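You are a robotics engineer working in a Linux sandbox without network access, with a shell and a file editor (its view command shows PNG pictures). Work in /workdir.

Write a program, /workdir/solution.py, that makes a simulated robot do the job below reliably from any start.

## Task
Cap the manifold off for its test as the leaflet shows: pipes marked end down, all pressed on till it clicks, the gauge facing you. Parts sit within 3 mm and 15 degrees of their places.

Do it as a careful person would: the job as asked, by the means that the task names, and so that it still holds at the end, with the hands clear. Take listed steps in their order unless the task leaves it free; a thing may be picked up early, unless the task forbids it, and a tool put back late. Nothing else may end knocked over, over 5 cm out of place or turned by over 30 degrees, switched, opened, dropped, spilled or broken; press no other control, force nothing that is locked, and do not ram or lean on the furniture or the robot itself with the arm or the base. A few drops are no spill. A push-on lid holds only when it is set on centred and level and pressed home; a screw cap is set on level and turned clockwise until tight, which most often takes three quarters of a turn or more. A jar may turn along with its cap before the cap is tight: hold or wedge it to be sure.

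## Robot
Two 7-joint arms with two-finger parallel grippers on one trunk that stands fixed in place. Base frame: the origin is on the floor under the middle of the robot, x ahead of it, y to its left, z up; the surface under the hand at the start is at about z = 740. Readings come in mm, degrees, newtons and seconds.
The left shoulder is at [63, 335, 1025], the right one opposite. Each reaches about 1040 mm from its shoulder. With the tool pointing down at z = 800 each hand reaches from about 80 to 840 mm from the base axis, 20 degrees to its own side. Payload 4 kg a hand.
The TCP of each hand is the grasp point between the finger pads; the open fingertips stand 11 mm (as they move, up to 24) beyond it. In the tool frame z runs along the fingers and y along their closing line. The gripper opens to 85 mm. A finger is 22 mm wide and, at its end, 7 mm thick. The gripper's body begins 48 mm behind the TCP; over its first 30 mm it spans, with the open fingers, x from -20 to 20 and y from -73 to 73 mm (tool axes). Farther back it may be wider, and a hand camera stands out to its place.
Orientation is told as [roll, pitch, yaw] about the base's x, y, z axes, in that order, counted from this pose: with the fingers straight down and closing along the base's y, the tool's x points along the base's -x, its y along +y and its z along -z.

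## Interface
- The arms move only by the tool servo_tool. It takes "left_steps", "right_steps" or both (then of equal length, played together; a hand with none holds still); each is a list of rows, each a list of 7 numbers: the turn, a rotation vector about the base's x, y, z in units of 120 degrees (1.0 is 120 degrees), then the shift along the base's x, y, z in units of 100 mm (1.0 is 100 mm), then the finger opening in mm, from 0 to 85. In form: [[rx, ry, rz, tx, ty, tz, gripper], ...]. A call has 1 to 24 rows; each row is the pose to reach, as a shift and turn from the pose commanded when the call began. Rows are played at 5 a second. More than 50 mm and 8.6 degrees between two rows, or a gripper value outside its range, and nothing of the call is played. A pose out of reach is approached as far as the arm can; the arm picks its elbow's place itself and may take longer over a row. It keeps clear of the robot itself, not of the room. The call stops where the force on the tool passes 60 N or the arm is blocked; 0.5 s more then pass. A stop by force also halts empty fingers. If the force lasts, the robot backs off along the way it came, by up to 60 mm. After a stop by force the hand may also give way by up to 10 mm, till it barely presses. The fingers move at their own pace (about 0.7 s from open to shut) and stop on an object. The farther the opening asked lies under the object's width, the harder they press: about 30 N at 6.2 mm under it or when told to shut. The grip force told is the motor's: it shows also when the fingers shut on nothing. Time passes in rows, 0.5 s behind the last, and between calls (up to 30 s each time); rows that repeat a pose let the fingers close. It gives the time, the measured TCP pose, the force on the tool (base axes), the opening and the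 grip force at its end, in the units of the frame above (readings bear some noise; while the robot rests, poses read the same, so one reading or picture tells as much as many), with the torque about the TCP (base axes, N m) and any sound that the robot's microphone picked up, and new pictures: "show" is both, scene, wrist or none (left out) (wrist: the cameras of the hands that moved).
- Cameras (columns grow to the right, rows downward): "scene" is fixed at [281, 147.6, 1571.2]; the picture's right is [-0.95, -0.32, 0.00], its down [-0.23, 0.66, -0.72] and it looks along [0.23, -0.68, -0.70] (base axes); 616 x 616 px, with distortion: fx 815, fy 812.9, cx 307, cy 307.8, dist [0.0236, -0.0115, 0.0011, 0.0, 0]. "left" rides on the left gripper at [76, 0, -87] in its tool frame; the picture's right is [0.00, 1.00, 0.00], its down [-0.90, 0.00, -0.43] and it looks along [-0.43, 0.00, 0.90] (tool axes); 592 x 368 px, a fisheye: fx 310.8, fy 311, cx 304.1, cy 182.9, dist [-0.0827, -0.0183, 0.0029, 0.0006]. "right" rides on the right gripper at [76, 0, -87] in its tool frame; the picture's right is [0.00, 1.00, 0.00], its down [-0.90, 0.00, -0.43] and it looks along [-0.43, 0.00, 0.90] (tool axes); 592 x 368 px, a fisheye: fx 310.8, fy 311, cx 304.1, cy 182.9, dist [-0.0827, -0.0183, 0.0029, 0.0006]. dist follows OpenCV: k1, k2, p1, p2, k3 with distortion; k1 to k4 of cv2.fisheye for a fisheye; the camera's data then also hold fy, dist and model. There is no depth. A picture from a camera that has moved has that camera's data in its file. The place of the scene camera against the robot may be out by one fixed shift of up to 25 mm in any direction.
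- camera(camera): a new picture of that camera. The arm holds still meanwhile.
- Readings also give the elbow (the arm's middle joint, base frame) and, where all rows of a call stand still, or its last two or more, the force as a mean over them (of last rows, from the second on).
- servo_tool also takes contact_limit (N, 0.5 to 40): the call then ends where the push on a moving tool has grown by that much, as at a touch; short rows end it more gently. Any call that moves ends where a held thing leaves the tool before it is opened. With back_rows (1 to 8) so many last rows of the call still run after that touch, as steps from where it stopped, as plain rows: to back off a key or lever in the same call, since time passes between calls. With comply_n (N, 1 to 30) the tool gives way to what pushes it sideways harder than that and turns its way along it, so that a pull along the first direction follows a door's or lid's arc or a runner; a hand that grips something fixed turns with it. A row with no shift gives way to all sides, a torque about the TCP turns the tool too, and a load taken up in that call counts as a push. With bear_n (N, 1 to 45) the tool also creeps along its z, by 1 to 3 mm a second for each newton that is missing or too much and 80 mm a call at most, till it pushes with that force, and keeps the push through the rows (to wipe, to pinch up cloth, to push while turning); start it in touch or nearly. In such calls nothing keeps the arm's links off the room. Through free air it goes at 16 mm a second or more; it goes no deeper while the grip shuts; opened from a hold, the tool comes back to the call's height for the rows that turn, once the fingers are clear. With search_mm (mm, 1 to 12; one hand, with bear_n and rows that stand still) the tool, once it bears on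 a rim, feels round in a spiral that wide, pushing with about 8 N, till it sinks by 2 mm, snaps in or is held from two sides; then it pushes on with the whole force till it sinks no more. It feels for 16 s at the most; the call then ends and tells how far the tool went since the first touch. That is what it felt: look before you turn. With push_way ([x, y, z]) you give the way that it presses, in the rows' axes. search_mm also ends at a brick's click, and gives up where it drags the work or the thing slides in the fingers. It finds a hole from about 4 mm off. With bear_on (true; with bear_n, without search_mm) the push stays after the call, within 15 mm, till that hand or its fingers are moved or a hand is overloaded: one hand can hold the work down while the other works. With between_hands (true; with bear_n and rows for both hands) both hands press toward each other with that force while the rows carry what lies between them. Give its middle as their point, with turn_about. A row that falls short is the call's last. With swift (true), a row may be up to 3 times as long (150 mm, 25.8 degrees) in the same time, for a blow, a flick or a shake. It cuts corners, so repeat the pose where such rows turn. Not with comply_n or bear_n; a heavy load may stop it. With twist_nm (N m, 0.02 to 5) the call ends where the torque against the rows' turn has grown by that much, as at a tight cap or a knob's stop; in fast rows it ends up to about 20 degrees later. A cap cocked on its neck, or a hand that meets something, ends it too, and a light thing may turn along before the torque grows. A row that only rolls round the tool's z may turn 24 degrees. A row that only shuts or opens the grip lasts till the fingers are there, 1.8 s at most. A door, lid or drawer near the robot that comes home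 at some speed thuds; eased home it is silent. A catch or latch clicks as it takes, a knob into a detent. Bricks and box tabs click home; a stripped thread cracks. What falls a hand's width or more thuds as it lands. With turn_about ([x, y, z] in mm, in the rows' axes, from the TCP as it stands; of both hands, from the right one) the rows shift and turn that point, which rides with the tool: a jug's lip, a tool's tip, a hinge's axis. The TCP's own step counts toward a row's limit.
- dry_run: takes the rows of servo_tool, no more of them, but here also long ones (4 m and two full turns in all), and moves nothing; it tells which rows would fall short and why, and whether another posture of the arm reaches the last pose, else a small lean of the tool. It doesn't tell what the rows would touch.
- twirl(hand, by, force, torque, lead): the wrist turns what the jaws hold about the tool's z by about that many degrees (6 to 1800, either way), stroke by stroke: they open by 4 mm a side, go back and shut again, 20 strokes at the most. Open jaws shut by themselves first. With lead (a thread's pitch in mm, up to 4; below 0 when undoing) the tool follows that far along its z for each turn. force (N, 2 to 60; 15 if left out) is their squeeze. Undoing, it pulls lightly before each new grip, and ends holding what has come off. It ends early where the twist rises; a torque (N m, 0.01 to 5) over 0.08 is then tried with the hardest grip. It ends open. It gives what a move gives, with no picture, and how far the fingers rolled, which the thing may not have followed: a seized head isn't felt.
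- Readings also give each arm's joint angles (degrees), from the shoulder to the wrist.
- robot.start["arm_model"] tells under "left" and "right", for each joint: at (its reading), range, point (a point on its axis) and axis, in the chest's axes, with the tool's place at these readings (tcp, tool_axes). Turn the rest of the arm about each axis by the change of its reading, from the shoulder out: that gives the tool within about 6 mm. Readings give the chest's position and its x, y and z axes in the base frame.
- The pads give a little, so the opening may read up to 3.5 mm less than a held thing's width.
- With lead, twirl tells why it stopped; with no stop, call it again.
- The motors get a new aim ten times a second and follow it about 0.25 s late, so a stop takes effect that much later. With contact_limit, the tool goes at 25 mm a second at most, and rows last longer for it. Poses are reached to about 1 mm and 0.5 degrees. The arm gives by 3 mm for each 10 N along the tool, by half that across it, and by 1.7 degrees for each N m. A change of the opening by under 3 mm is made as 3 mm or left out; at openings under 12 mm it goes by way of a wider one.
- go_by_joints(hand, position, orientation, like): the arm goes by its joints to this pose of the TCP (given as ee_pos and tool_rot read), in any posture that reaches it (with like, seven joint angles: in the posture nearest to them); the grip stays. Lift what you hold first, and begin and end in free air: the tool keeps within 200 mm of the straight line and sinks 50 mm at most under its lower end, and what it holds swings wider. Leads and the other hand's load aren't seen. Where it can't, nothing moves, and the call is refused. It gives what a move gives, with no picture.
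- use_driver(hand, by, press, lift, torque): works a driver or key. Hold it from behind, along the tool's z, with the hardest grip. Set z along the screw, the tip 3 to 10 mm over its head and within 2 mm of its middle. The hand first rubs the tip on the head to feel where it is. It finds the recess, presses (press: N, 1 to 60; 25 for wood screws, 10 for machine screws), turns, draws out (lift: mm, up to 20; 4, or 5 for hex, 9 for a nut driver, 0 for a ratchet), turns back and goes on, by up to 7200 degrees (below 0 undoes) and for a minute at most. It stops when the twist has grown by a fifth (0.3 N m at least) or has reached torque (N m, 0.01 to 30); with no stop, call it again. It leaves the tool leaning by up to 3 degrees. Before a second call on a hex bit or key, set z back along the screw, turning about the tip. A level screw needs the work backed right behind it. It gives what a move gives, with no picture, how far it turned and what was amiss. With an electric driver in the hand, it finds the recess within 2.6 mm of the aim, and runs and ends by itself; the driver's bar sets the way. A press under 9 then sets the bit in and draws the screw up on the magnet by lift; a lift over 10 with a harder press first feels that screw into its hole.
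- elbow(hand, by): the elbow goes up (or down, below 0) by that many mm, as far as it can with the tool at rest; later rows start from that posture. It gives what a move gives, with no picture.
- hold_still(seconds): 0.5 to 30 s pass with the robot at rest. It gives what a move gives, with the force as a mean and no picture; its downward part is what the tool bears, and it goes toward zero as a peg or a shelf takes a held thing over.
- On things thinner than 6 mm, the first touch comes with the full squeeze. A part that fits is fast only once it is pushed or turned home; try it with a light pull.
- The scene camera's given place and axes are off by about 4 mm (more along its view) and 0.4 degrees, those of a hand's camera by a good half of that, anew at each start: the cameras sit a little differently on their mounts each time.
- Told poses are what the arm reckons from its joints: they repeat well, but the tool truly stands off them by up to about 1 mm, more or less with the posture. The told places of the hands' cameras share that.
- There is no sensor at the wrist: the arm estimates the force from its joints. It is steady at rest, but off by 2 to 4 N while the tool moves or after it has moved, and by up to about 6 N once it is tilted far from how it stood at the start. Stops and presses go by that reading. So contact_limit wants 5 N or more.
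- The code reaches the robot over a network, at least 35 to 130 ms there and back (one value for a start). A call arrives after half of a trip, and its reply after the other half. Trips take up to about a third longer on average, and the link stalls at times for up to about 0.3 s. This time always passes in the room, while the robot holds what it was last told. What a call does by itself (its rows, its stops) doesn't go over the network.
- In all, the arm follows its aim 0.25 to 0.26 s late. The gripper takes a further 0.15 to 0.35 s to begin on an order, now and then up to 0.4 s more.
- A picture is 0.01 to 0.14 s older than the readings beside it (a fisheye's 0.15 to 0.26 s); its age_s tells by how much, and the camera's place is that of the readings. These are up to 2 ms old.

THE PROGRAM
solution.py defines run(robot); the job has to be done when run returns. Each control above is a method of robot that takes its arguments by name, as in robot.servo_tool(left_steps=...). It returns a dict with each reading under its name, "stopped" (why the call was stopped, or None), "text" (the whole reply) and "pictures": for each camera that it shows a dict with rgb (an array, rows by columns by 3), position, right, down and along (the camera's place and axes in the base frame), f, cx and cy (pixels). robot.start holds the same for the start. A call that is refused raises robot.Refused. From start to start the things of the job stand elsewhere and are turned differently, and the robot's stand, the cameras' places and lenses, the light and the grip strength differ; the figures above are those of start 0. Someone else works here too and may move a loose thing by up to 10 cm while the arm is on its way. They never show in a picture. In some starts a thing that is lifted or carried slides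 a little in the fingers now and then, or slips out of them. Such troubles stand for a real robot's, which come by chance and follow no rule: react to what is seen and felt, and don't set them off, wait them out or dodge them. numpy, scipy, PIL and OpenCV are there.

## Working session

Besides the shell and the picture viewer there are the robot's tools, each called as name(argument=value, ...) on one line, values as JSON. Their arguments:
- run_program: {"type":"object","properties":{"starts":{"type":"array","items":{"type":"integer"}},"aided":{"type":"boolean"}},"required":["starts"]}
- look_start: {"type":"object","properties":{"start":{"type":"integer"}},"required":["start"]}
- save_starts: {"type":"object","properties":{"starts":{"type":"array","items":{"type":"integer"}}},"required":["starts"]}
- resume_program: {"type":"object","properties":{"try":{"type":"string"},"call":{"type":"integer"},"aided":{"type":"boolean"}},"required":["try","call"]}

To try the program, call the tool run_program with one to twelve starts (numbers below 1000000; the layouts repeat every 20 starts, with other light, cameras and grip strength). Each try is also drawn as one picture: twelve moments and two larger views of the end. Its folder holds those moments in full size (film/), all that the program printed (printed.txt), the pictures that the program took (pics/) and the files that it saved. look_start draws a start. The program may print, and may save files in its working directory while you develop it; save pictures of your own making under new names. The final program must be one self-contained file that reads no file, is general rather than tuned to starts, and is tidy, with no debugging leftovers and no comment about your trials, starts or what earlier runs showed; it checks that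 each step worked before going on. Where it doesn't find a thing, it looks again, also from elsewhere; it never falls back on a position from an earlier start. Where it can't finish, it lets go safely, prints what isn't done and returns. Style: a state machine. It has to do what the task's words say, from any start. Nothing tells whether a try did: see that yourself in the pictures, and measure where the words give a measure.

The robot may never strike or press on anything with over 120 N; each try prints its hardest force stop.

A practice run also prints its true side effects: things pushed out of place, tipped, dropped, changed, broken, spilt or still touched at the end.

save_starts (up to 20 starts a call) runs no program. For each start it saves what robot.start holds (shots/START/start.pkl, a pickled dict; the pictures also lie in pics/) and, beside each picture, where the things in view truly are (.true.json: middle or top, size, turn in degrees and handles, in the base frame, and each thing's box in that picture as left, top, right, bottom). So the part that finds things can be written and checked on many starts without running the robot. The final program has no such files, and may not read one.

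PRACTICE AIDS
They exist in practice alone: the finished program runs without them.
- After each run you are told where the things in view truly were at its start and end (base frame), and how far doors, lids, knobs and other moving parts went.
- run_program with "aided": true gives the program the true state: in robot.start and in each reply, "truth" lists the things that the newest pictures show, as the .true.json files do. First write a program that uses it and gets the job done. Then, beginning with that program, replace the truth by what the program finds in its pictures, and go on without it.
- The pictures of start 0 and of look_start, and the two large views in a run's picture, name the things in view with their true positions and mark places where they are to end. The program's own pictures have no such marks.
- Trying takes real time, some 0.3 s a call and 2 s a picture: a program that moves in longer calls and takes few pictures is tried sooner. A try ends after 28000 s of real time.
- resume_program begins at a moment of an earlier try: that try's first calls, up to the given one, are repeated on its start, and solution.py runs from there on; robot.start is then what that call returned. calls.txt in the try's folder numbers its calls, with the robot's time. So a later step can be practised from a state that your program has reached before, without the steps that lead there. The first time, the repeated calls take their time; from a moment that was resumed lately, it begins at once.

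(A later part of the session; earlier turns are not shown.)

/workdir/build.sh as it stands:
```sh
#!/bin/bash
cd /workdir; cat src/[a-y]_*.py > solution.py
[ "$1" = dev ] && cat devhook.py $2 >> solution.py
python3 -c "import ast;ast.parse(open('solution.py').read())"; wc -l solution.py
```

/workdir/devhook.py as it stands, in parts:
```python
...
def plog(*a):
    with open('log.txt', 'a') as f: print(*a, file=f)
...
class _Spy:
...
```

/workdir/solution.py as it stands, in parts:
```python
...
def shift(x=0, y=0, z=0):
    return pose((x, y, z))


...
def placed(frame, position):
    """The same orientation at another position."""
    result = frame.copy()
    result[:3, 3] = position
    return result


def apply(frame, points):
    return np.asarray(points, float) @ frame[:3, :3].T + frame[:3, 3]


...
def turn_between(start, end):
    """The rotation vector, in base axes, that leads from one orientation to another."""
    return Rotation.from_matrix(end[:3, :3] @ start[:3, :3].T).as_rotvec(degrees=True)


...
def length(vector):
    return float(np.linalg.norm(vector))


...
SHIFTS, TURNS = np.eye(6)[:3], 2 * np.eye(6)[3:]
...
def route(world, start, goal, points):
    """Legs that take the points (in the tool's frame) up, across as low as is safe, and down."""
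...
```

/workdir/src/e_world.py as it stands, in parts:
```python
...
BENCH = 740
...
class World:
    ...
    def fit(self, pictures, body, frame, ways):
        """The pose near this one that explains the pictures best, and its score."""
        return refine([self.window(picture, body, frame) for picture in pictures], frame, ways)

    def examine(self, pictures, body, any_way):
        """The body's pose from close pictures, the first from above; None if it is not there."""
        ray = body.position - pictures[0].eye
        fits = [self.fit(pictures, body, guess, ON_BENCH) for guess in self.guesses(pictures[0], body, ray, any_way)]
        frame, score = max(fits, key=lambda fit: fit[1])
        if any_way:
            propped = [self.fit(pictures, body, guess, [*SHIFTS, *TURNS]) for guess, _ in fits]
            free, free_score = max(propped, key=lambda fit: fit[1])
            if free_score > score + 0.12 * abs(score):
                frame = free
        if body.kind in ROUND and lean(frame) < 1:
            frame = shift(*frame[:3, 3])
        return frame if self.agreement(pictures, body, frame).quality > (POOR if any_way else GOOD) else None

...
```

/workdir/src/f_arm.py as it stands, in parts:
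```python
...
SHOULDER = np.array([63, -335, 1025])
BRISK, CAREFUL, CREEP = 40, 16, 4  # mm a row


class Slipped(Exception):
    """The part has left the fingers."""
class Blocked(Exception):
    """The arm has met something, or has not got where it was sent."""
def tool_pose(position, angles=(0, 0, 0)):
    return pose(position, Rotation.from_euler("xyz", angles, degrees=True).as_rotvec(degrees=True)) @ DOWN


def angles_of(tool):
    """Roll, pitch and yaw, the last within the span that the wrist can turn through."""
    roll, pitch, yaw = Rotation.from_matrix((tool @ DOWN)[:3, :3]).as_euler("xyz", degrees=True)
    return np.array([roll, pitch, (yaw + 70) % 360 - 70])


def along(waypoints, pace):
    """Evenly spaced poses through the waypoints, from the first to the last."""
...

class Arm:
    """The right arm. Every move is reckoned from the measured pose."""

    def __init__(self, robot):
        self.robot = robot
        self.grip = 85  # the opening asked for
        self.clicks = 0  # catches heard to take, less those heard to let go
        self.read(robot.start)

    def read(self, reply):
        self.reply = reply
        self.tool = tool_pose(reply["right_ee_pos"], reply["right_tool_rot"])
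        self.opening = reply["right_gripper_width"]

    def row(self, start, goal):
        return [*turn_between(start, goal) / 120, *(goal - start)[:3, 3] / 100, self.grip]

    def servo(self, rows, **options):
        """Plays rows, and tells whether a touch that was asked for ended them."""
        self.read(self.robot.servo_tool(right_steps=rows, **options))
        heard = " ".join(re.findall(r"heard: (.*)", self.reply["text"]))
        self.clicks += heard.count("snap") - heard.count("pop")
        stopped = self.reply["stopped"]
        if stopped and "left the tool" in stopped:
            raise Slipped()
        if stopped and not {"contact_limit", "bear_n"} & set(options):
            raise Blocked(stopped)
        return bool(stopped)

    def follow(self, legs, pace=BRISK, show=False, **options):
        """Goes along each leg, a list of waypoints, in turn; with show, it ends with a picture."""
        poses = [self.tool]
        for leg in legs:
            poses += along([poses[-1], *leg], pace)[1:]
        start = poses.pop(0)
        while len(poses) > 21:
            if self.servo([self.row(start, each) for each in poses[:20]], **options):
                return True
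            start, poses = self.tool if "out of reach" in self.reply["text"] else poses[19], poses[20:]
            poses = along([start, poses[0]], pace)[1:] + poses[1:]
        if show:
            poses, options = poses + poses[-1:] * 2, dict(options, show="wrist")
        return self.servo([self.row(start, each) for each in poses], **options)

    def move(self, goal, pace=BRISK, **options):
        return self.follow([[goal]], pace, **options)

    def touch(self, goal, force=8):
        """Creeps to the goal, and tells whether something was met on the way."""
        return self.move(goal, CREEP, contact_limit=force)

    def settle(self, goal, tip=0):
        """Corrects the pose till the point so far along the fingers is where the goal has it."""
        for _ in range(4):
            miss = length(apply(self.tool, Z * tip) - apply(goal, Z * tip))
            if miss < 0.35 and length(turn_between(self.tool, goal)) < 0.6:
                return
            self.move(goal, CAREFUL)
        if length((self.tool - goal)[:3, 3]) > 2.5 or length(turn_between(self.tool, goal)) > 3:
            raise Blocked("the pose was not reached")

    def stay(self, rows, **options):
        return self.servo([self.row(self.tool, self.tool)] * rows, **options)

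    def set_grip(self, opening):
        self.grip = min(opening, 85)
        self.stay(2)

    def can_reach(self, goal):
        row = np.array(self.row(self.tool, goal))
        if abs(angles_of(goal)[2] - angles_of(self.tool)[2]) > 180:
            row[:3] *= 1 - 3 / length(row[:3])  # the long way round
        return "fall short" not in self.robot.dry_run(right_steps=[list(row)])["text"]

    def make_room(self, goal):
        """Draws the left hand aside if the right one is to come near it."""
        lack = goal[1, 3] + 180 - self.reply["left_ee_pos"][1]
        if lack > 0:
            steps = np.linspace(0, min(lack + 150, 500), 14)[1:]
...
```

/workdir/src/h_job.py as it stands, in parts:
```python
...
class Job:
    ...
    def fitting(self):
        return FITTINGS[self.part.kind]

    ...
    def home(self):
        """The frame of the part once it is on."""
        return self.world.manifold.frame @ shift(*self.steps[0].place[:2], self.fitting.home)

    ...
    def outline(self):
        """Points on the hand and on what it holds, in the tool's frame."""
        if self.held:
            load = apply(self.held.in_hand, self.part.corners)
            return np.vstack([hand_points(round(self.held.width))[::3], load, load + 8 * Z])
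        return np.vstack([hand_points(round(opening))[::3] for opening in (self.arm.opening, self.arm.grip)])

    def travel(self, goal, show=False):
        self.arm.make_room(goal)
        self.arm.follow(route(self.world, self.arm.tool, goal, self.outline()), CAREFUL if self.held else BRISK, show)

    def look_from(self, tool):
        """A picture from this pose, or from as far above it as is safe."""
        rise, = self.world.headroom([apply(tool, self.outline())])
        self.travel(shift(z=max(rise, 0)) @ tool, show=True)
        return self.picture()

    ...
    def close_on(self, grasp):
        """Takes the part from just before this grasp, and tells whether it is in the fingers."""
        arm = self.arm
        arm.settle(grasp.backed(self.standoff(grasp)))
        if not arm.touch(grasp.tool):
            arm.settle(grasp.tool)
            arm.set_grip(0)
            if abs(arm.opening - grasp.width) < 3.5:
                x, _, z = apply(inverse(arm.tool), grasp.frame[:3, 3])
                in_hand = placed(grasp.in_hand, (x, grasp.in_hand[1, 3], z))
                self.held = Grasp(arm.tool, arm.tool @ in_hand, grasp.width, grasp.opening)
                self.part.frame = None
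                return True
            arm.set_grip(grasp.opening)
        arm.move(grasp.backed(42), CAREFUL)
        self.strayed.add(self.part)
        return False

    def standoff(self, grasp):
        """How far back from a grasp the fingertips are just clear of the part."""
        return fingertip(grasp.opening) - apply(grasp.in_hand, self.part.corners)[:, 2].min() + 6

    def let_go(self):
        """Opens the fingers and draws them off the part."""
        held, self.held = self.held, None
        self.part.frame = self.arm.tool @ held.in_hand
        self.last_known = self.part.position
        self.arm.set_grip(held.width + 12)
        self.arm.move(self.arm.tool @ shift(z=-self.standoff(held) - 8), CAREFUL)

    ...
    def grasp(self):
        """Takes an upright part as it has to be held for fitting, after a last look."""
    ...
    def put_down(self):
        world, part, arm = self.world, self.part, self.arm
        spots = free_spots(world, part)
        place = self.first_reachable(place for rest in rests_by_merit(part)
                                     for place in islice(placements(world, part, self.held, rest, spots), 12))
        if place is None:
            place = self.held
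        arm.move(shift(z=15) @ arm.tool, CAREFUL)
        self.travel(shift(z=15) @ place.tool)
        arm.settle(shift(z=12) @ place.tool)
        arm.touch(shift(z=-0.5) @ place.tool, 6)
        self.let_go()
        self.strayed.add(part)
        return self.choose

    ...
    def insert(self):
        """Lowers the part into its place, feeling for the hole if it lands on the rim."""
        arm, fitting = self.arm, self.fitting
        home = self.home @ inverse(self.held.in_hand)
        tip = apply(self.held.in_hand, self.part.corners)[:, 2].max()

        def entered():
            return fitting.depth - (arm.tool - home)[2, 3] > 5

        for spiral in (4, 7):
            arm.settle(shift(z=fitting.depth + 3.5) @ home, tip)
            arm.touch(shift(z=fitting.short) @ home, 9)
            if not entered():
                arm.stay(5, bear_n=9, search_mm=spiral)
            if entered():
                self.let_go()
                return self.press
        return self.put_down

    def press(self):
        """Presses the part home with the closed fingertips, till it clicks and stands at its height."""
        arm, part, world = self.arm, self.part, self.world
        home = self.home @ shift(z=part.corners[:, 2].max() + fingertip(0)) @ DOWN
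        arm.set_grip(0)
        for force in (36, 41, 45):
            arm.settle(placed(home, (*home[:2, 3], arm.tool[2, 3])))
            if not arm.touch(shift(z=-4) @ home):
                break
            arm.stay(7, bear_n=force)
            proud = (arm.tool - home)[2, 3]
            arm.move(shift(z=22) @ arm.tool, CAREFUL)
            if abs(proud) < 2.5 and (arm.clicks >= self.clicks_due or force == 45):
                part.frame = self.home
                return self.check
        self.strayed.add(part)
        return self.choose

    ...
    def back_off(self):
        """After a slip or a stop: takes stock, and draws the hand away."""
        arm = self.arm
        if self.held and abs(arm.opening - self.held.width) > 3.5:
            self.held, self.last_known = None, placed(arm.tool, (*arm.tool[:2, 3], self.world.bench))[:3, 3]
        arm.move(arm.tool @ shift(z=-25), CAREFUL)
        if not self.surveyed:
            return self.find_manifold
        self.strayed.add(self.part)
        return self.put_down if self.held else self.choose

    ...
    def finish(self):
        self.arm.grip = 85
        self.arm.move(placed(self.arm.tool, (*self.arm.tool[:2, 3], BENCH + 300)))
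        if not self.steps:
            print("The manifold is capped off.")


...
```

```bash
cd /workdir; head -92 runs/012_start1/log.txt | cut -c1-200
```

```text
FIND_MANIFOLD 
CALIBRATE 
    1 12 show=wrist [643.2, -545.8, 889.4] [0.0, -21.9, -0.2] F [1.0, 0.0, -1.0] w 85.1 t 3.5  
    2 7 show=wrist [665.3, -611.8, 890.1] [0.2, -0.2, 0.1] F [1.0, 2.0, 1.0] w 85.1 t 5.7  
    3 8 show=wrist [665.1, -480.9, 890.3] [0.1, 0.0, 0.1] F [1.0, 1.0, 1.0] w 85.1 t 7.9  
    4 6 show=wrist [620.6, -545.6, 900.2] [-0.1, 0.1, 0.0] F [-0.0, 1.0, 0.0] w 85.1 t 9.6  
    5 16 show=wrist [620.5, -545.4, 900.0] [0.0, 0.1, 90.1] F [1.0, 1.0, 1.0] w 85.1 t 13.4  
    6 16 show=wrist [620.3, -545.4, 900.3] [0.2, 0.0, 179.8] F [2.0, 0.0, 1.0] w 85.1 t 17.3  
    7 7 show=wrist [580.6, -546.1, 889.3] [-0.4, -22.2, -179.9] F [1.0, 1.0, 1.0] w 85.1 t 19.2  
    8 10 show=wrist [620.5, -545.2, 870.4] [0.1, 20.2, 179.7] F [-0.0, 0.0, -0.0] w 85.1 t 21.8  
  manifold [583.44, -544.09, 740.24] 0.04 mount [-0.4, -1.7, -2.2] [-0.03, 0.14, -0.2]
SURVEY 
    9 20  [620.8, -691.2, 909.3] [-0.2, 5.2, 48.5] F [1.0, 1.0, 2.0] w 85.1 t 27.1  
    10 10 show=wrist [621.5, -744.2, 923.2] [0.1, -0.1, 0.4] F [-1.0, 1.0, 1.0] w 85.1 t 29.6  
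    11 11 show=wrist [481.1, -543.8, 923.1] [-0.2, 0.1, 0.0] F [-1.0, -0.0, 1.0] w 85.1 t 33.9  
    12 12 show=wrist [641.6, -283.9, 923.0] [-0.1, -0.2, -0.1] F [1.0, 0.0, 0.0] w 85.1 t 37.6  
    13 9 show=wrist [481.5, -364.9, 923.4] [0.1, 0.2, -0.1] F [0.0, 0.0, 2.0] w 85.1 t 40.2  
   [('gauge', [585.0, -766.0, 788.0]), ('red handle', [408.0, -693.0, 750.0]), ('yellow handle', [489.0, -614.0, 750.0]), ('green handle', [385.0, -648.0, 750.0]), ('blue handle', [515.0, -729.0, 750.
  cpu 2.6
LOCATE blue handle
    14 14 show=wrist [566.1, -728.3, 871.5] [0.1, -0.2, -0.1] F [1.0, 0.0, 1.0] w 30.5 t 44.5  
  agree examine [1.0, 0.97, 0.0] [514.5, -729.3, 750.2]
  at [514.5, -729.3, 750.2] lean 0.0 hd 29.0 q 0.96
GRASP blue handle
    15 8 show=wrist [514.5, -729.8, 794.9] [-0.3, 0.1, 29.1] F [1.0, 2.0, 1.0] w 30.5 t 46.9  
  agree grasp [1.0, 0.9, 0.0] [514.2, -729.3, 750.2]
    16 1  [514.2, -729.3, 789.5] [0.1, 0.2, 29.1] F [1.0, 0.0, 0.0] w 30.5 t 47.7  
    17 6 contact_limit=8 [514.6, -728.5, 766.5] [0.2, -0.3, 29.2] F [1.0, 1.0, -1.0] w 30.5 t 49.4  
    18 1  [514.7, -730.0, 767.9] [0.1, 0.2, 28.7] F [1.0, 0.0, 0.0] w 30.5 t 50.2  
    19 1  [514.0, -729.0, 766.9] [-0.4, 0.1, 29.2] F [-0.0, -1.0, 0.0] w 30.5 t 50.9  
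    20 1  [513.3, -729.6, 767.1] [0.2, -0.2, 28.6] F [0.0, 0.0, -1.0] w 30.5 t 51.7  
    21 1  [514.9, -729.2, 767.0] [0.2, -0.2, 29.1] F [1.0, -0.0, 0.0] w 30.5 t 52.4  
    22 2  [515.0, -729.2, 766.9] [0.1, 0.2, 29.1] F [0.0, 1.0, 1.0] w 14.0 t 53.9  
  in hand [0.6, 0.0, 16.7]
  true    [-0.2, 0.1, 16.9]
CARRY blue handle
    23 15 show=wrist [583.7, -652.9, 857.9] [-0.2, -0.1, 0.2] F [-0.0, 1.0, 1.0] w 14.0 t 57.5  
  in hand [0.6, -0.0, 17.7]
  true    [-0.3, -0.0, 16.9]
INSERT blue handle
    24 1  [584.2, -653.5, 843.0] [-0.2, -0.1, 0.2] F [-0.0, 2.0, 0.0] w 14.0 t 58.3  
    25 1  [585.1, -653.0, 842.1] [0.5, -0.2, -0.3] F [1.0, 1.0, 1.0] w 14.0 t 59.0  
    26 1  [583.4, -652.8, 841.6] [-0.2, 0.0, 0.2] F [-1.0, 1.0, 2.0] w 14.0 t 59.9  
    27 1  [584.1, -653.7, 842.8] [-0.2, -0.1, 0.2] F [-0.0, 1.0, 2.0] w 14.0 t 60.6  
    28 4 contact_limit=9 [583.6, -653.1, 830.4] [0.2, 0.4, 0.1] F [-1.0, -2.0, 1.0] w 14.0 t 62.0  
    29 2  [584.4, -652.5, 830.1] [0.1, 0.4, 0.1] F [1.0, -1.0, 1.0] w 26.0 t 63.5  
    30 2  [584.5, -652.7, 860.1] [0.1, 0.4, 0.1] F [-0.0, -0.0, 0.0] w 26.0 t 64.4  
PRESS blue handle
    31 2  [584.5, -652.7, 860.1] [0.1, 0.4, 0.1] F [0.0, -0.0, 0.0] w 0.0 t 65.8  
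    32 1  [583.8, -653.7, 860.4] [0.0, -0.3, -0.3] F [1.0, 0.0, -0.0] w 0.0 t 66.5  
    33 1  [583.4, -652.1, 859.3] [0.0, -0.1, 0.3] F [2.0, 0.0, -2.0] w 0.0 t 67.2  
    34 1  [582.9, -653.9, 860.4] [0.4, 0.3, -0.3] F [1.0, 0.0, -1.0] w 0.0 t 68.0  
    35 1  [584.2, -652.9, 860.4] [0.0, -0.1, 0.3] F [1.0, 0.0, -0.0] w 0.0 t 68.7  
    36 5 contact_limit=8 [583.7, -653.0, 846.3] [-0.2, 0.0, -0.1] F [-0.0, -0.0, 1.0] w 0.0 t 70.6 stopped in row 5 (right hand): the force on the tool changed by as muc 
    37 7 bear_n=36 [583.7, -653.3, 844.9] [-0.3, -0.2, -0.1] F [-11.0, 7.0, 36.0] w 0.0 t 72.5  heard: snap
    38 2  [583.7, -653.1, 845.0] [-0.2, 0.0, 0.0] F [-2.0, 1.0, 5.0] w 0.0 t 73.5  
  clicks 1 1
CHECK blue handle
    39 3 show=wrist [583.8, -652.9, 867.7] [-0.2, 0.0, -0.1] F [1.0, 0.0, 2.0] w 0.0 t 74.6  
  agree check [0.59, 0.93, 0.0] [583.5, -653.1, 811.7]
LOCATE green handle
    40 8 show=wrist [437.2, -647.8, 833.8] [-0.2, 0.0, -0.1] F [0.0, 1.0, 2.0] w 30.0 t 77.5  
  agree examine [1.0, 0.93, 0.0] [385.1, -648.5, 750.2]
  at [385.1, -648.5, 750.2] lean 0.0 hd 23.2 q 0.93
GRASP green handle
    41 7 show=wrist [385.0, -648.9, 794.5] [0.1, 0.1, 23.5] F [-1.0, 0.0, 1.0] w 30.0 t 79.6  
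  agree grasp [1.0, 0.89, 0.0] [385.0, -648.5, 750.2]
    42 1  [384.8, -648.0, 789.5] [0.1, 0.1, 23.5] F [-0.0, 0.0, 1.0] w 30.0 t 80.4  
    43 1  [385.4, -648.8, 789.2] [0.0, 0.1, 23.0] F [-0.0, 0.0, 0.0] w 30.0 t 81.2  
    44 1  [385.4, -648.7, 789.4] [0.0, 0.1, 23.0] F [-1.0, 0.0, 0.0] w 30.0 t 81.9  
    45 1  [384.6, -648.3, 789.1] [-0.1, -0.3, 23.4] F [0.0, 0.0, 1.0] w 30.0 t 82.6  
    46 6 contact_limit=8 [385.1, -647.9, 767.1] [-0.1, -0.3, 23.4] F [0.0, 2.0, 1.0] w 30.0 t 84.4  
    47 1  [384.6, -649.1, 766.2] [0.2, 0.3, 23.4] F [0.0, 1.0, 2.0] w 30.0 t 85.1  
    48 1  [385.3, -648.1, 767.4] [-0.2, 0.2, 22.9] F [-0.0, 2.0, 1.0] w 30.0 t 85.9  
    49 1  [384.4, -648.8, 767.2] [-0.1, -0.3, 23.4] F [-1.0, 1.0, 1.0] w 30.0 t 86.6  
    50 1  [385.2, -648.4, 766.3] [0.2, 0.4, 23.4] F [-1.0, 1.0, 1.0] w 30.0 t 87.3  
    51 2  [385.3, -648.3, 766.2] [0.2, 0.3, 23.4] F [-1.0, 1.0, 1.0] w 14.0 t 88.9  
  in hand [0.3, 0.0, 16.0]
  true    [0.1, 0.3, 16.2]
CARRY green handle
    52 21 show=wrist [584.1, -598.5, 857.7] [0.1, 0.0, -0.1] F [0.0, 2.0, -1.0] w 14.0 t 93.7  
  in hand [0.3, -0.0, 17.0]
  true    [0.1, 0.5, 15.7]
INSERT green handle
    53 2  [583.4, -598.0, 841.5] [0.1, 0.0, -0.1] F [-1.0, 1.0, 1.0] w 14.0 t 94.7  
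    54 1  [583.6, -598.1, 842.1] [0.1, 0.0, -0.1] F [-1.0, 1.0, 0.0] w 14.0 t 95.4  
    55 1  [585.0, -598.2, 841.8] [-0.4, -0.4, 0.4] F [-1.0, 0.0, -0.0] w 14.0 t 96.2  
    56 1  [582.7, -598.2, 841.4] [0.1, 0.0, -0.1] F [-0.0, 1.0, -0.0] w 14.0 t 96.9  
    57 3 contact_limit=9 [583.2, -597.9, 829.6] [0.1, 0.2, -0.1] F [-2.0, 2.0, 2.0] w 14.0 t 98.1  
    58 2  [584.7, -598.1, 829.6] [0.1, 0.2, -0.1] F [0.0, 1.0, 1.0] w 26.0 t 99.4  
    59 2  [584.2, -597.9, 860.1] [0.1, 0.2, -0.1] F [1.0, 0.0, 0.0] w 26.0 t 100.3  
PRESS green handle
```

```bash
cd /workdir; sed -n 92,125p runs/012_start1/log.txt | cut -c1-170; cat > exp1.py <<'E'

def run(robot):
    spy=_Spy(robot); a=Arm(spy)
    a.move(tool_pose((583,-600,900)))
    def step(d,r=(0,0,0),n=1):
        rep=robot.servo_tool(right_steps=[[*(np.array(r)/120),*(np.array(d)/100),85]]*n)
        plog(d,r,rep['right_ee_pos'],rep['right_tool_rot'],rep['right_joint angles'])
    for i in range(12): step((0.25,0,0))
    for i in range(6): step((-0.25,0,0))
    for i in range(8): step((0,0.25,0))
    for i in range(8): step((0,0,0),(0,0.1,0))
    for i in range(3): step((0,0,0))
    for i in range(8): step((0,0,-3))
E
./build.sh dev exp1.py
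```

```text
PRESS green handle
    60 2  [584.2, -597.9, 860.1] [0.1, 0.2, -0.1] F [1.0, 0.0, 0.0] w 0.0 t 101.7  
    61 1  [583.4, -598.7, 860.1] [0.1, 0.2, -0.1] F [1.0, 0.0, 0.0] w 0.0 t 102.4  
    62 1  [583.5, -597.1, 859.8] [-0.3, -0.2, 0.4] F [-0.0, 0.0, 0.0] w 0.0 t 103.2  
    63 1  [583.8, -599.2, 860.1] [0.0, 0.1, -0.1] F [0.0, 1.0, 1.0] w 0.0 t 103.9  
    64 1  [583.7, -597.6, 859.8] [0.1, 0.2, -0.1] F [0.0, 0.0, 1.0] w 0.0 t 104.7  
    65 5 contact_limit=8 [583.5, -597.9, 845.9] [0.1, -0.3, 0.2] F [-1.0, 0.0, 8.0] w 0.0 t 106.2  
  clicks 1 2
LOCATE green handle
    66 6 show=wrist [634.5, -598.1, 891.4] [0.1, -0.2, 0.2] F [-1.0, 2.0, -0.0] w 85.1 t 108.5  
    67 7 show=wrist [540.3, -597.4, 895.6] [-0.3, 0.2, 0.1] F [-2.0, 0.0, 0.0] w 85.1 t 110.5  
    68 16 show=wrist [582.8, -641.3, 895.5] [0.0, -0.1, 89.7] F [-0.0, 2.0, 1.0] w 85.1 t 114.4  
    69 16 show=wrist [625.8, -598.1, 895.1] [0.1, 0.1, -179.9] F [2.0, 1.0, 2.0] w 85.1 t 118.2  
  agree examine [0.07, 0.01, 0.02] [601.2, -602.4, 753.7]
  at [532.6, -596.5, 750.2] lean 0.0 hd 6.0 q 0.1
LOCATE green handle
    70 20  [591.5, -596.7, 858.3] [-0.1, -0.1, 31.3] F [0.0, 0.0, 1.0] w 85.1 t 123.4  
    71 7 show=wrist [584.9, -596.3, 850.0] [0.1, 0.0, 0.2] F [1.0, 1.0, 0.0] w 85.1 t 125.3  
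    72 7 show=wrist [489.4, -596.2, 834.2] [0.1, 0.0, -0.2] F [1.0, 0.0, -1.0] w 85.1 t 127.3  
    73 16 show=wrist [532.2, -639.8, 850.0] [-0.2, -0.2, 89.9] F [0.0, 1.0, 0.0] w 85.1 t 131.2  
    74 16 show=wrist [576.2, -596.7, 849.4] [-0.2, 0.1, -179.8] F [0.0, 1.0, 1.0] w 85.1 t 135.0  
  agree examine [0.7, 0.0, 0.0] [438.2, -600.7, 749.7]
SEARCH green handle
    75 20  [595.5, -552.7, 919.6] [-0.1, 0.0, 31.2] F [0.0, 0.0, 0.0] w 85.1 t 140.3  
    76 7 show=wrist [599.9, -543.7, 933.7] [0.2, -0.1, -0.1] F [-0.0, 0.0, 1.0] w 85.1 t 142.2  
    77 8 show=wrist [599.1, -684.5, 932.8] [0.1, 0.4, 0.0] F [-0.0, 1.0, -0.0] w 85.1 t 144.5  
    78 10 show=wrist [450.0, -544.1, 933.5] [-0.2, -0.2, 0.0] F [0.0, -1.0, 0.0] w 85.1 t 147.2  
    79 8 show=wrist [450.4, -684.1, 933.3] [0.0, 0.0, 0.0] F [-0.0, 2.0, 0.0] w 85.1 t 149.5  
    80 12 show=wrist [599.6, -403.9, 932.7] [0.0, 0.0, 0.0] F [-0.0, 2.0, -0.0] w 85.1 t 152.6  
    81 20  [572.9, -519.8, 933.8] [0.1, 0.0, 148.8] F [0.0, 1.0, 1.0] w 85.1 t 157.4  
    82 7 show=wrist [567.5, -544.6, 934.2] [0.2, 0.0, 180.0] F [-1.0, 1.0, -0.0] w 85.1 t 159.3  
    83 8 show=wrist [566.6, -684.3, 932.8] [-0.1, 0.0, 180.0] F [0.0, -0.0, 0.0] w 85.1 t 161.6  
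    84 10 show=wrist [416.8, -544.1, 933.6] [-0.1, 0.0, -180.0] F [1.0, 0.0, 1.0] w 85.1 t 164.3  
    85 20  [569.0, -544.3, 932.9] [0.0, -0.1, 30.9] F [-0.0, 1.0, 1.0] w 85.1 t 169.1  
1394 solution.py
```

run_program(starts=[1], aided=true)

```text
start 1: the program ran to its end; ended at 37 s after 46 calls; force stops 0; side effects: none; picture: runs/013_start1/film.png
truly, at the start (base frame, mm): white pipe liner middle [507.0, -334.0, 757.0], turned 90.0 degrees; white pipe liner middle [559.0, -334.0, 757.0], turned 90.0 degrees; white pipe liner middle [611.0, -334.0, 757.0], turned 90.0 degrees; white pipe liner middle [663.0, -334.0, 757.0], turned 90.0 degrees; red valve handle middle [408.0, -693.0, 750.0], turned -89.0 degrees; red pipe tail middle [559.0, -286.0, 789.0], turned 90.0 degrees; push-fit stop end middle [397.0, -457.0, 754.0], turned 65.0 degrees; yellow valve handle middle [490.0, -614.0, 750.0], turned -99.0 degrees; yellow pipe tail middle [663.0, -286.0, 789.0], turned 90.0 degrees; push-fit stop end middle [412.0, -565.0, 754.0], turned 119.0 degrees; green valve handle middle [385.0, -648.0, 750.0], turned -67.0 degrees; green pipe tail middle [507.0, -286.0, 789.0], turned 90.0 degrees; push-fit stop end middle [477.0, -487.0, 754.0], turned 92.0 degrees; blue valve handle middle [515.0, -728.0, 750.0], turned -61.0 degrees; blue pipe tail middle [611.0, -286.0, 789.0], turned 90.0 degrees; push-fit stop end middle [478.0, -560.0, 754.0], turned 73.0 degrees
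truly, at the end (base frame, mm): white pipe liner middle [507.0, -334.0, 757.0], turned 90.0 degrees; white pipe liner middle [559.0, -334.0, 757.0], turned 90.0 degrees; white pipe liner middle [611.0, -334.0, 757.0], turned 90.0 degrees; white pipe liner middle [663.0, -334.0, 757.0], turned 90.0 degrees; red valve handle middle [408.0, -693.0, 750.0], turned -89.0 degrees; red pipe tail middle [559.0, -286.0, 789.0], turned 90.0 degrees; push-fit stop end middle [397.0, -457.0, 754.0], turned 65.0 degrees; yellow valve handle middle [490.0, -614.0, 750.0], turned -99.0 degrees; yellow pipe tail middle [663.0, -286.0, 789.0], turned 90.0 degrees; push-fit stop end middle [412.0, -565.0, 754.0], turned 119.0 degrees; green valve handle middle [385.0, -648.0, 750.0], turned -67.0 degrees; green pipe tail middle [507.0, -286.0, 789.0], turned 90.0 degrees; push-fit stop end middle [477.0, -487.0, 754.0], turned 92.0 degrees; blue valve handle middle [515.0, -728.0, 750.0], turned -61.0 degrees; blue pipe tail middle [611.0, -286.0, 789.0], turned 90.0 degrees; push-fit stop end middle [478.0, -560.0, 754.0], turned 73.0 degrees
```

```bash
cd /workdir; cat runs/013_start1/log.txt | cut -c1-170
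```

```text
    1 6  [581.9, -600.8, 900.8] [0.0, 0.0, 0.0] F [-0.0, -1.0, 1.0] w 85.1 t 2.5  
(0.25, 0, 0) (0, 0, 0) [583.0, -599.9, 899.8] [0.0, 0.0, 0.0] [-19.2, 45.0, 16.8, 67.3, -12.6, 69.4, -144.3]
(0.25, 0, 0) (0, 0, 0) [582.9, -600.0, 899.9] [0.0, 0.0, 0.0] [-19.2, 45.0, 16.8, 67.3, -12.6, 69.4, -144.3]
(0.25, 0, 0) (0, 0, 0) [582.9, -600.0, 899.9] [0.0, 0.0, 0.0] [-19.2, 45.0, 16.8, 67.3, -12.6, 69.4, -144.3]
(0.25, 0, 0) (0, 0, 0) [582.9, -600.0, 899.9] [0.0, 0.0, 0.0] [-19.2, 45.0, 16.8, 67.3, -12.6, 69.4, -144.3]
(0.25, 0, 0) (0, 0, 0) [583.5, -600.8, 900.1] [0.0, 0.0, 0.0] [-19.3, 45.1, 16.8, 67.0, -12.6, 69.5, -144.3]
(0.25, 0, 0) (0, 0, 0) [584.1, -599.9, 900.1] [0.0, 0.0, 0.0] [-19.2, 45.2, 16.8, 66.9, -12.6, 69.6, -144.4]
(0.25, 0, 0) (0, 0, 0) [584.0, -600.0, 899.9] [0.0, 0.0, 0.0] [-19.2, 45.2, 16.8, 66.9, -12.6, 69.6, -144.4]
(0.25, 0, 0) (0, 0, 0) [584.0, -600.0, 900.0] [0.0, 0.0, 0.0] [-19.2, 45.2, 16.8, 66.9, -12.6, 69.6, -144.4]
(0.25, 0, 0) (0, 0, 0) [584.0, -600.0, 900.0] [0.0, 0.0, 0.0] [-19.2, 45.2, 16.8, 66.9, -12.6, 69.6, -144.4]
(0.25, 0, 0) (0, 0, 0) [584.0, -600.0, 900.0] [0.0, 0.0, 0.0] [-19.2, 45.2, 16.8, 66.9, -12.6, 69.6, -144.4]
(0.25, 0, 0) (0, 0, 0) [584.0, -600.0, 900.0] [0.0, 0.0, 0.0] [-19.2, 45.2, 16.8, 66.9, -12.6, 69.6, -144.4]
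(0.25, 0, 0) (0, 0, 0) [584.0, -600.0, 900.0] [0.0, 0.0, 0.0] [-19.2, 45.2, 16.8, 66.9, -12.6, 69.6, -144.4]
(-0.25, 0, 0) (0, 0, 0) [584.0, -600.0, 900.0] [0.0, 0.0, 0.0] [-19.2, 45.2, 16.8, 66.9, -12.6, 69.6, -144.4]
(-0.25, 0, 0) (0, 0, 0) [584.0, -600.0, 900.0] [0.0, 0.0, 0.0] [-19.2, 45.2, 16.8, 66.9, -12.6, 69.6, -144.4]
(-0.25, 0, 0) (0, 0, 0) [584.0, -600.0, 900.0] [0.0, 0.0, 0.0] [-19.2, 45.2, 16.8, 66.9, -12.6, 69.6, -144.4]
(-0.25, 0, 0) (0, 0, 0) [584.0, -600.0, 900.0] [0.0, 0.0, 0.0] [-19.2, 45.2, 16.8, 66.9, -12.6, 69.6, -144.4]
(-0.25, 0, 0) (0, 0, 0) [584.0, -600.0, 900.0] [0.0, 0.0, 0.0] [-19.2, 45.2, 16.8, 66.9, -12.6, 69.6, -144.4]
(-0.25, 0, 0) (0, 0, 0) [584.0, -600.0, 900.0] [0.0, 0.0, 0.0] [-19.2, 45.2, 16.8, 66.9, -12.6, 69.6, -144.4]
(0, 0.25, 0) (0, 0, 0) [584.0, -600.0, 900.0] [0.0, 0.0, 0.0] [-19.2, 45.2, 16.8, 66.9, -12.6, 69.6, -144.4]
(0, 0.25, 0) (0, 0, 0) [584.0, -600.0, 900.0] [0.0, 0.0, 0.0] [-19.2, 45.2, 16.8, 66.9, -12.6, 69.6, -144.4]
(0, 0.25, 0) (0, 0, 0) [583.5, -599.1, 899.8] [0.0, 0.0, 0.0] [-19.1, 45.0, 16.8, 67.2, -12.6, 69.4, -144.4]
(0, 0.25, 0) (0, 0, 0) [583.6, -599.2, 900.0] [0.0, 0.0, 0.0] [-19.1, 45.0, 16.8, 67.2, -12.6, 69.4, -144.4]
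(0, 0.25, 0) (0, 0, 0) [583.6, -599.2, 899.9] [0.0, 0.0, 0.0] [-19.1, 45.0, 16.8, 67.2, -12.6, 69.4, -144.4]
(0, 0.25, 0) (0, 0, 0) [583.6, -599.2, 899.9] [0.0, 0.0, 0.0] [-19.1, 45.0, 16.8, 67.2, -12.6, 69.4, -144.4]
(0, 0.25, 0) (0, 0, 0) [583.6, -599.2, 899.9] [0.0, 0.0, 0.0] [-19.1, 45.0, 16.8, 67.2, -12.6, 69.4, -144.4]
(0, 0.25, 0) (0, 0, 0) [584.4, -598.7, 900.2] [0.0, -0.1, 0.0] [-19.0, 45.1, 16.8, 67.1, -12.6, 69.5, -144.5]
(0, 0, 0) (0, 0.1, 0) [584.3, -598.6, 899.9] [0.0, 0.0, 0.0] [-19.0, 45.1, 16.8, 67.1, -12.6, 69.5, -144.5]
(0, 0, 0) (0, 0.1, 0) [584.4, -598.6, 900.0] [0.0, 0.0, 0.0] [-19.0, 45.1, 16.8, 67.1, -12.6, 69.5, -144.5]
(0, 0, 0) (0, 0.1, 0) [584.4, -598.6, 900.0] [0.0, 0.0, 0.0] [-19.0, 45.1, 16.8, 67.1, -12.6, 69.5, -144.5]
(0, 0, 0) (0, 0.1, 0) [583.6, -598.4, 899.1] [0.0, 0.5, -0.1] [-18.9, 45.4, 16.9, 66.7, -12.5, 70.0, -144.7]
(0, 0, 0) (0, 0.1, 0) [583.8, -598.4, 900.3] [0.0, 0.4, 0.0] [-18.9, 45.3, 16.9, 66.7, -12.5, 70.1, -144.7]
(0, 0, 0) (0, 0.1, 0) [583.8, -598.4, 900.2] [0.0, 0.4, -0.1] [-18.9, 45.3, 16.9, 66.7, -12.5, 70.1, -144.7]
(0, 0, 0) (0, 0.1, 0) [583.8, -598.4, 900.1] [0.0, 0.4, -0.1] [-18.9, 45.3, 16.9, 66.7, -12.5, 70.1, -144.7]
(0, 0, 0) (0, 0.1, 0) [583.8, -598.4, 900.2] [0.0, 0.4, 0.0] [-18.9, 45.3, 16.9, 66.7, -12.5, 70.1, -144.7]
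(0, 0, 0) (0, 0, 0) [583.8, -598.4, 900.2] [0.0, 0.4, -0.1] [-18.9, 45.3, 16.9, 66.7, -12.5, 70.1, -144.7]
(0, 0, 0) (0, 0, 0) [583.8, -598.4, 900.2] [0.0, 0.4, -0.1] [-18.9, 45.3, 16.9, 66.7, -12.5, 70.1, -144.7]
(0, 0, 0) (0, 0, 0) [583.8, -598.4, 900.2] [0.0, 0.4, -0.1] [-18.9, 45.3, 16.9, 66.7, -12.5, 70.1, -144.7]
(0, 0, -3) (0, 0, 0) [583.5, -598.5, 896.3] [0.0, 0.9, -0.1] [-18.8, 45.8, 17.0, 66.3, -12.4, 70.3, -144.8]
(0, 0, -3) (0, 0, 0) [583.9, -598.8, 893.8] [0.0, 0.8, -0.1] [-18.9, 46.0, 17.0, 66.5, -12.5, 70.0, -144.7]
(0, 0, -3) (0, 0, 0) [583.8, -598.6, 890.4] [0.0, 0.9, 0.0] [-19.7, 46.1, 15.2, 66.7, -11.2, 69.4, -145.5]
(0, 0, -3) (0, 0, 0) [584.1, -598.7, 887.2] [0.0, 0.9, -0.1] [-19.7, 46.3, 15.2, 66.9, -11.3, 69.0, -145.5]
(0, 0, -3) (0, 0, 0) [584.0, -598.4, 884.3] [0.0, 0.9, -0.1] [-19.7, 46.4, 15.2, 67.2, -11.3, 68.6, -145.5]
(0, 0, -3) (0, 0, 0) [584.0, -598.7, 882.1] [0.0, 0.9, -0.1] [-19.7, 46.5, 15.2, 67.4, -11.4, 68.3, -145.4]
(0, 0, -3) (0, 0, 0) [583.7, -598.5, 879.1] [0.0, 0.9, -0.1] [-19.7, 46.7, 15.2, 67.6, -11.4, 67.8, -145.4]
(0, 0, -3) (0, 0, 0) [583.6, -598.7, 876.2] [0.0, 0.9, -0.1] [-19.7, 46.9, 15.2, 67.9, -11.5, 67.4, -145.3]
```

```bash
cd /workdir
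python3 - <<'E'
p='/workdir/src/f_arm.py'; s=open(p).read()
old=s[s.index('class Arm:'):s.index('    def can_reach(')]
new='''class Arm:
    """The right arm: its measured pose (tool), the pose last asked of it (aim), and its moves."""

    def __init__(self, robot):
        self.robot = robot
        self.grip = 85  # the opening asked for
        self.clicks = 0  # catches heard to take, less those heard to let go
        self.read(robot.start)
        self.aim = self.tool

    def read(self, reply):
        self.reply = reply
        self.tool = tool_pose(reply["right_ee_pos"], reply["right_tool_rot"])
        self.opening = reply["right_gripper_width"]

    def row(self, goal):
        return [*turn_between(self.aim, goal) / 120, *(goal - self.aim)[:3, 3] / 100, self.grip]

    def servo(self, poses, **options):
        """Plays one call's rows, and tells whether a touch that was asked for ended them."""
        self.read(self.robot.servo_tool(right_steps=[self.row(each) for each in poses], **options))
        goal, tool = poses[-1], self.tool
        position = np.where(np.abs(goal - tool)[:3, 3] < 1.6, goal[:3, 3], tool[:3, 3])
        self.aim = placed(goal if length(turn_between(goal, tool)) < 1.2 else tool, position)
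        heard = " ".join(re.findall(r"heard: (.*)", self.reply["text"]))
        self.clicks += heard.count("snap") - heard.count("pop")
        stopped = self.reply["stopped"]
        if stopped and "left the tool" in stopped:
            raise Slipped()
        if stopped and not {"contact_limit", "bear_n"} & set(options):
            raise Blocked(stopped)
        return bool(stopped)

    def follow(self, legs, pace=BRISK, rest=0, **options):
        """Goes along each leg, a list of waypoints, in turn, and rests at the end for so many rows."""
        poses = [self.aim]
        for leg in legs:
            poses += along([poses[-1], *leg], pace)[1:]
        poses = poses[1:] + poses[-1:] * rest
        while len(poses) > 22:
            if self.servo(poses[:19], **{key: options[key] for key in options if key != "show"}):
                return True
            poses = along([self.aim, poses[19]], 1.2 * pace)[1:] + poses[20:]
        return self.servo(poses, **options)

    def move(self, goal, pace=BRISK, **options):
        return self.follow([[goal]], pace, **options)

    def touch(self, goal, force=8):
        """Creeps to the goal, and tells whether something was met on the way."""
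        return self.move(goal, CREEP, contact_limit=force)

    def settle(self, goal):
        """Goes to the goal as exactly as the arm can."""
        for _ in range(3):
            self.move(goal, CAREFUL, rest=3)
            miss, tilt = length((self.tool - goal)[:3, 3]), length(turn_between(self.tool, goal))
            if miss < 0.75 and tilt < 0.6:
                return
            self.aim = self.tool
        if miss > 2.5 or tilt > 3:
            raise Blocked("the pose was not reached")

    def bear(self, force, rows, **options):
        self.servo([self.aim] * rows, bear_n=force, **options)

    def set_grip(self, opening):
        self.grip = opening
        self.servo([self.aim] * 2)

'''
s=s.replace(old,new)
s=s.replace('''        row = np.array(self.row(self.tool, goal))
        if abs(angles_of(goal)[2] - angles_of(self.tool)[2]) > 180:''','''        row = np.array(self.row(goal))
        if abs(angles_of(goal)[2] - angles_of(self.aim)[2]) > 180:''')
s=s.replace('''BRISK, CAREFUL, CREEP = 40, 16, 4  # mm a row
''','''BRISK, CAREFUL, CREEP = 40, 16, 4  # mm a row
PICTURE = dict(rest=3, show="wrist")  # ends a move with a picture, taken at rest
''')
open(p,'w').write(s)

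p='/workdir/src/h_job.py'; s=open(p).read()
s=s.replace('''    def travel(self, goal, show=False):
        self.arm.make_room(goal)
        self.arm.follow(route(self.world, self.arm.tool, goal, self.outline()), CAREFUL if self.held else BRISK, show)
''','''    def travel(self, goal, **options):
        self.arm.make_room(goal)
        legs = route(self.world, self.arm.aim, goal, self.outline())
        self.arm.follow(legs, CAREFUL if self.held else BRISK, **options)
''')
s=s.replace("show=True","**PICTURE")
s=s.replace('''        if not arm.touch(grasp.tool):
            arm.settle(grasp.tool)
            arm.set_grip(0)''','''        if not arm.touch(grasp.tool):
            arm.set_grip(0)''')
s=s.replace("self.arm.move(self.arm.tool @ shift(z=-self.standoff(held) - 8), CAREFUL)","self.arm.move(self.arm.aim @ shift(z=-self.standoff(held) - 8), CAREFUL)")
s=s.replace("arm.move(shift(z=15) @ arm.tool, CAREFUL)","arm.move(shift(z=15) @ arm.aim, CAREFUL)")
s=s.replace('''        tip = apply(self.held.in_hand, self.part.corners)[:, 2].max()
''','')
s=s.replace("arm.settle(shift(z=fitting.depth + 3.5) @ home, tip)","arm.settle(shift(z=fitting.depth + 3.5) @ home)")
s=s.replace("arm.stay(5, bear_n=9, search_mm=spiral)","arm.bear(9, 5, search_mm=spiral)")
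s=s.replace('''            arm.settle(placed(home, (*home[:2, 3], arm.tool[2, 3])))
            if not arm.touch(shift(z=-4) @ home):
                break
            arm.stay(7, bear_n=force)
            proud = (arm.tool - home)[2, 3]
            arm.move(shift(z=22) @ arm.tool, CAREFUL)
''','''            arm.settle(placed(home, (*home[:2, 3], arm.aim[2, 3])))
            if not arm.touch(shift(z=-9) @ home):
                break
            arm.bear(force, 7)
            proud = (arm.tool - home)[2, 3]
            arm.move(shift(z=45) @ arm.aim, CAREFUL)
''')
s=s.replace("self.arm.move(shift(z=25) @ self.arm.tool, **PICTURE)","self.arm.move(shift(z=10) @ self.arm.aim, **PICTURE)")
s=s.replace("arm.move(arm.tool @ shift(z=-25), CAREFUL)","arm.move(arm.aim @ shift(z=-25), CAREFUL)")
s=s.replace("self.arm.move(placed(self.arm.tool, (*self.arm.tool[:2, 3], BENCH + 300)))","self.arm.move(placed(self.arm.aim, (*self.arm.aim[:2, 3], BENCH + 300)))")
open(p,'w').write(s)

p='/workdir/src/e_world.py'; s=open(p).read()
s=s.replace('''            propped = [self.fit(pictures, body, guess, [*SHIFTS, *TURNS]) for guess, _ in fits]
''','''            propped = [self.fit(pictures, body, guess, [*SHIFTS, *TURNS]) for guess, _ in [*fits, (body.frame, 0)]]
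''')
open(p,'w').write(s)
E
./build.sh dev
```

```text
1383 solution.py
```

run_program(starts=[1], aided=true)

```text
start 1: the program ran to its end; ended at 637 s after 326 calls; force stops 0; side effects: none; picture: runs/014_start1/film.png
truly, at the start (base frame, mm): white pipe liner middle [507.0, -334.0, 757.0], turned 90.0 degrees; white pipe liner middle [559.0, -334.0, 757.0], turned 90.0 degrees; white pipe liner middle [611.0, -334.0, 757.0], turned 90.0 degrees; white pipe liner middle [663.0, -334.0, 757.0], turned 90.0 degrees; red valve handle middle [408.0, -693.0, 750.0], turned -89.0 degrees; red pipe tail middle [559.0, -286.0, 789.0], turned 90.0 degrees; push-fit stop end middle [397.0, -457.0, 754.0], turned 65.0 degrees; yellow valve handle middle [490.0, -614.0, 750.0], turned -99.0 degrees; yellow pipe tail middle [663.0, -286.0, 789.0], turned 90.0 degrees; push-fit stop end middle [412.0, -565.0, 754.0], turned 119.0 degrees; green valve handle middle [385.0, -648.0, 750.0], turned -67.0 degrees; green pipe tail middle [507.0, -286.0, 789.0], turned 90.0 degrees; push-fit stop end middle [477.0, -487.0, 754.0], turned 92.0 degrees; blue valve handle middle [515.0, -728.0, 750.0], turned -61.0 degrees; blue pipe tail middle [611.0, -286.0, 789.0], turned 90.0 degrees; push-fit stop end middle [478.0, -560.0, 754.0], turned 73.0 degrees
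truly, at the end (base frame, mm): white pipe liner middle [633.0, -543.0, 871.0], turned 90.0 degrees; white pipe liner middle [633.0, -653.0, 871.0], turned 89.0 degrees; red valve handle middle [583.0, -488.0, 812.0], turned -90.0 degrees; red pipe tail middle [633.0, -488.0, 839.0], turned 90.0 degrees; push-fit stop end middle [633.0, -488.0, 874.0], turned 64.0 degrees; yellow valve handle middle [583.0, -543.0, 812.0], turned -90.0 degrees; yellow pipe tail middle [633.0, -543.0, 839.0], turned 90.0 degrees; push-fit stop end middle [633.0, -543.0, 874.0], turned 120.0 degrees; green valve handle middle [583.0, -598.0, 812.0], turned -89.0 degrees; green pipe tail middle [633.0, -598.0, 839.0], turned 90.0 degrees; push-fit stop end middle [634.0, -598.0, 874.0], turned 91.0 degrees; blue valve handle middle [583.0, -653.0, 812.0], turned -90.0 degrees; blue pipe tail middle [633.0, -653.0, 839.0], turned 90.0 degrees; push-fit stop end middle [633.0, -653.0, 873.0], turned 72.0 degrees; pressure gauge middle [583.0, -432.0, 838.0], turned -90.0 degrees; brown abrasive block middle [495.0, 55.0, 755.0], turned -90.0 degrees
The manifold is capped off.
```

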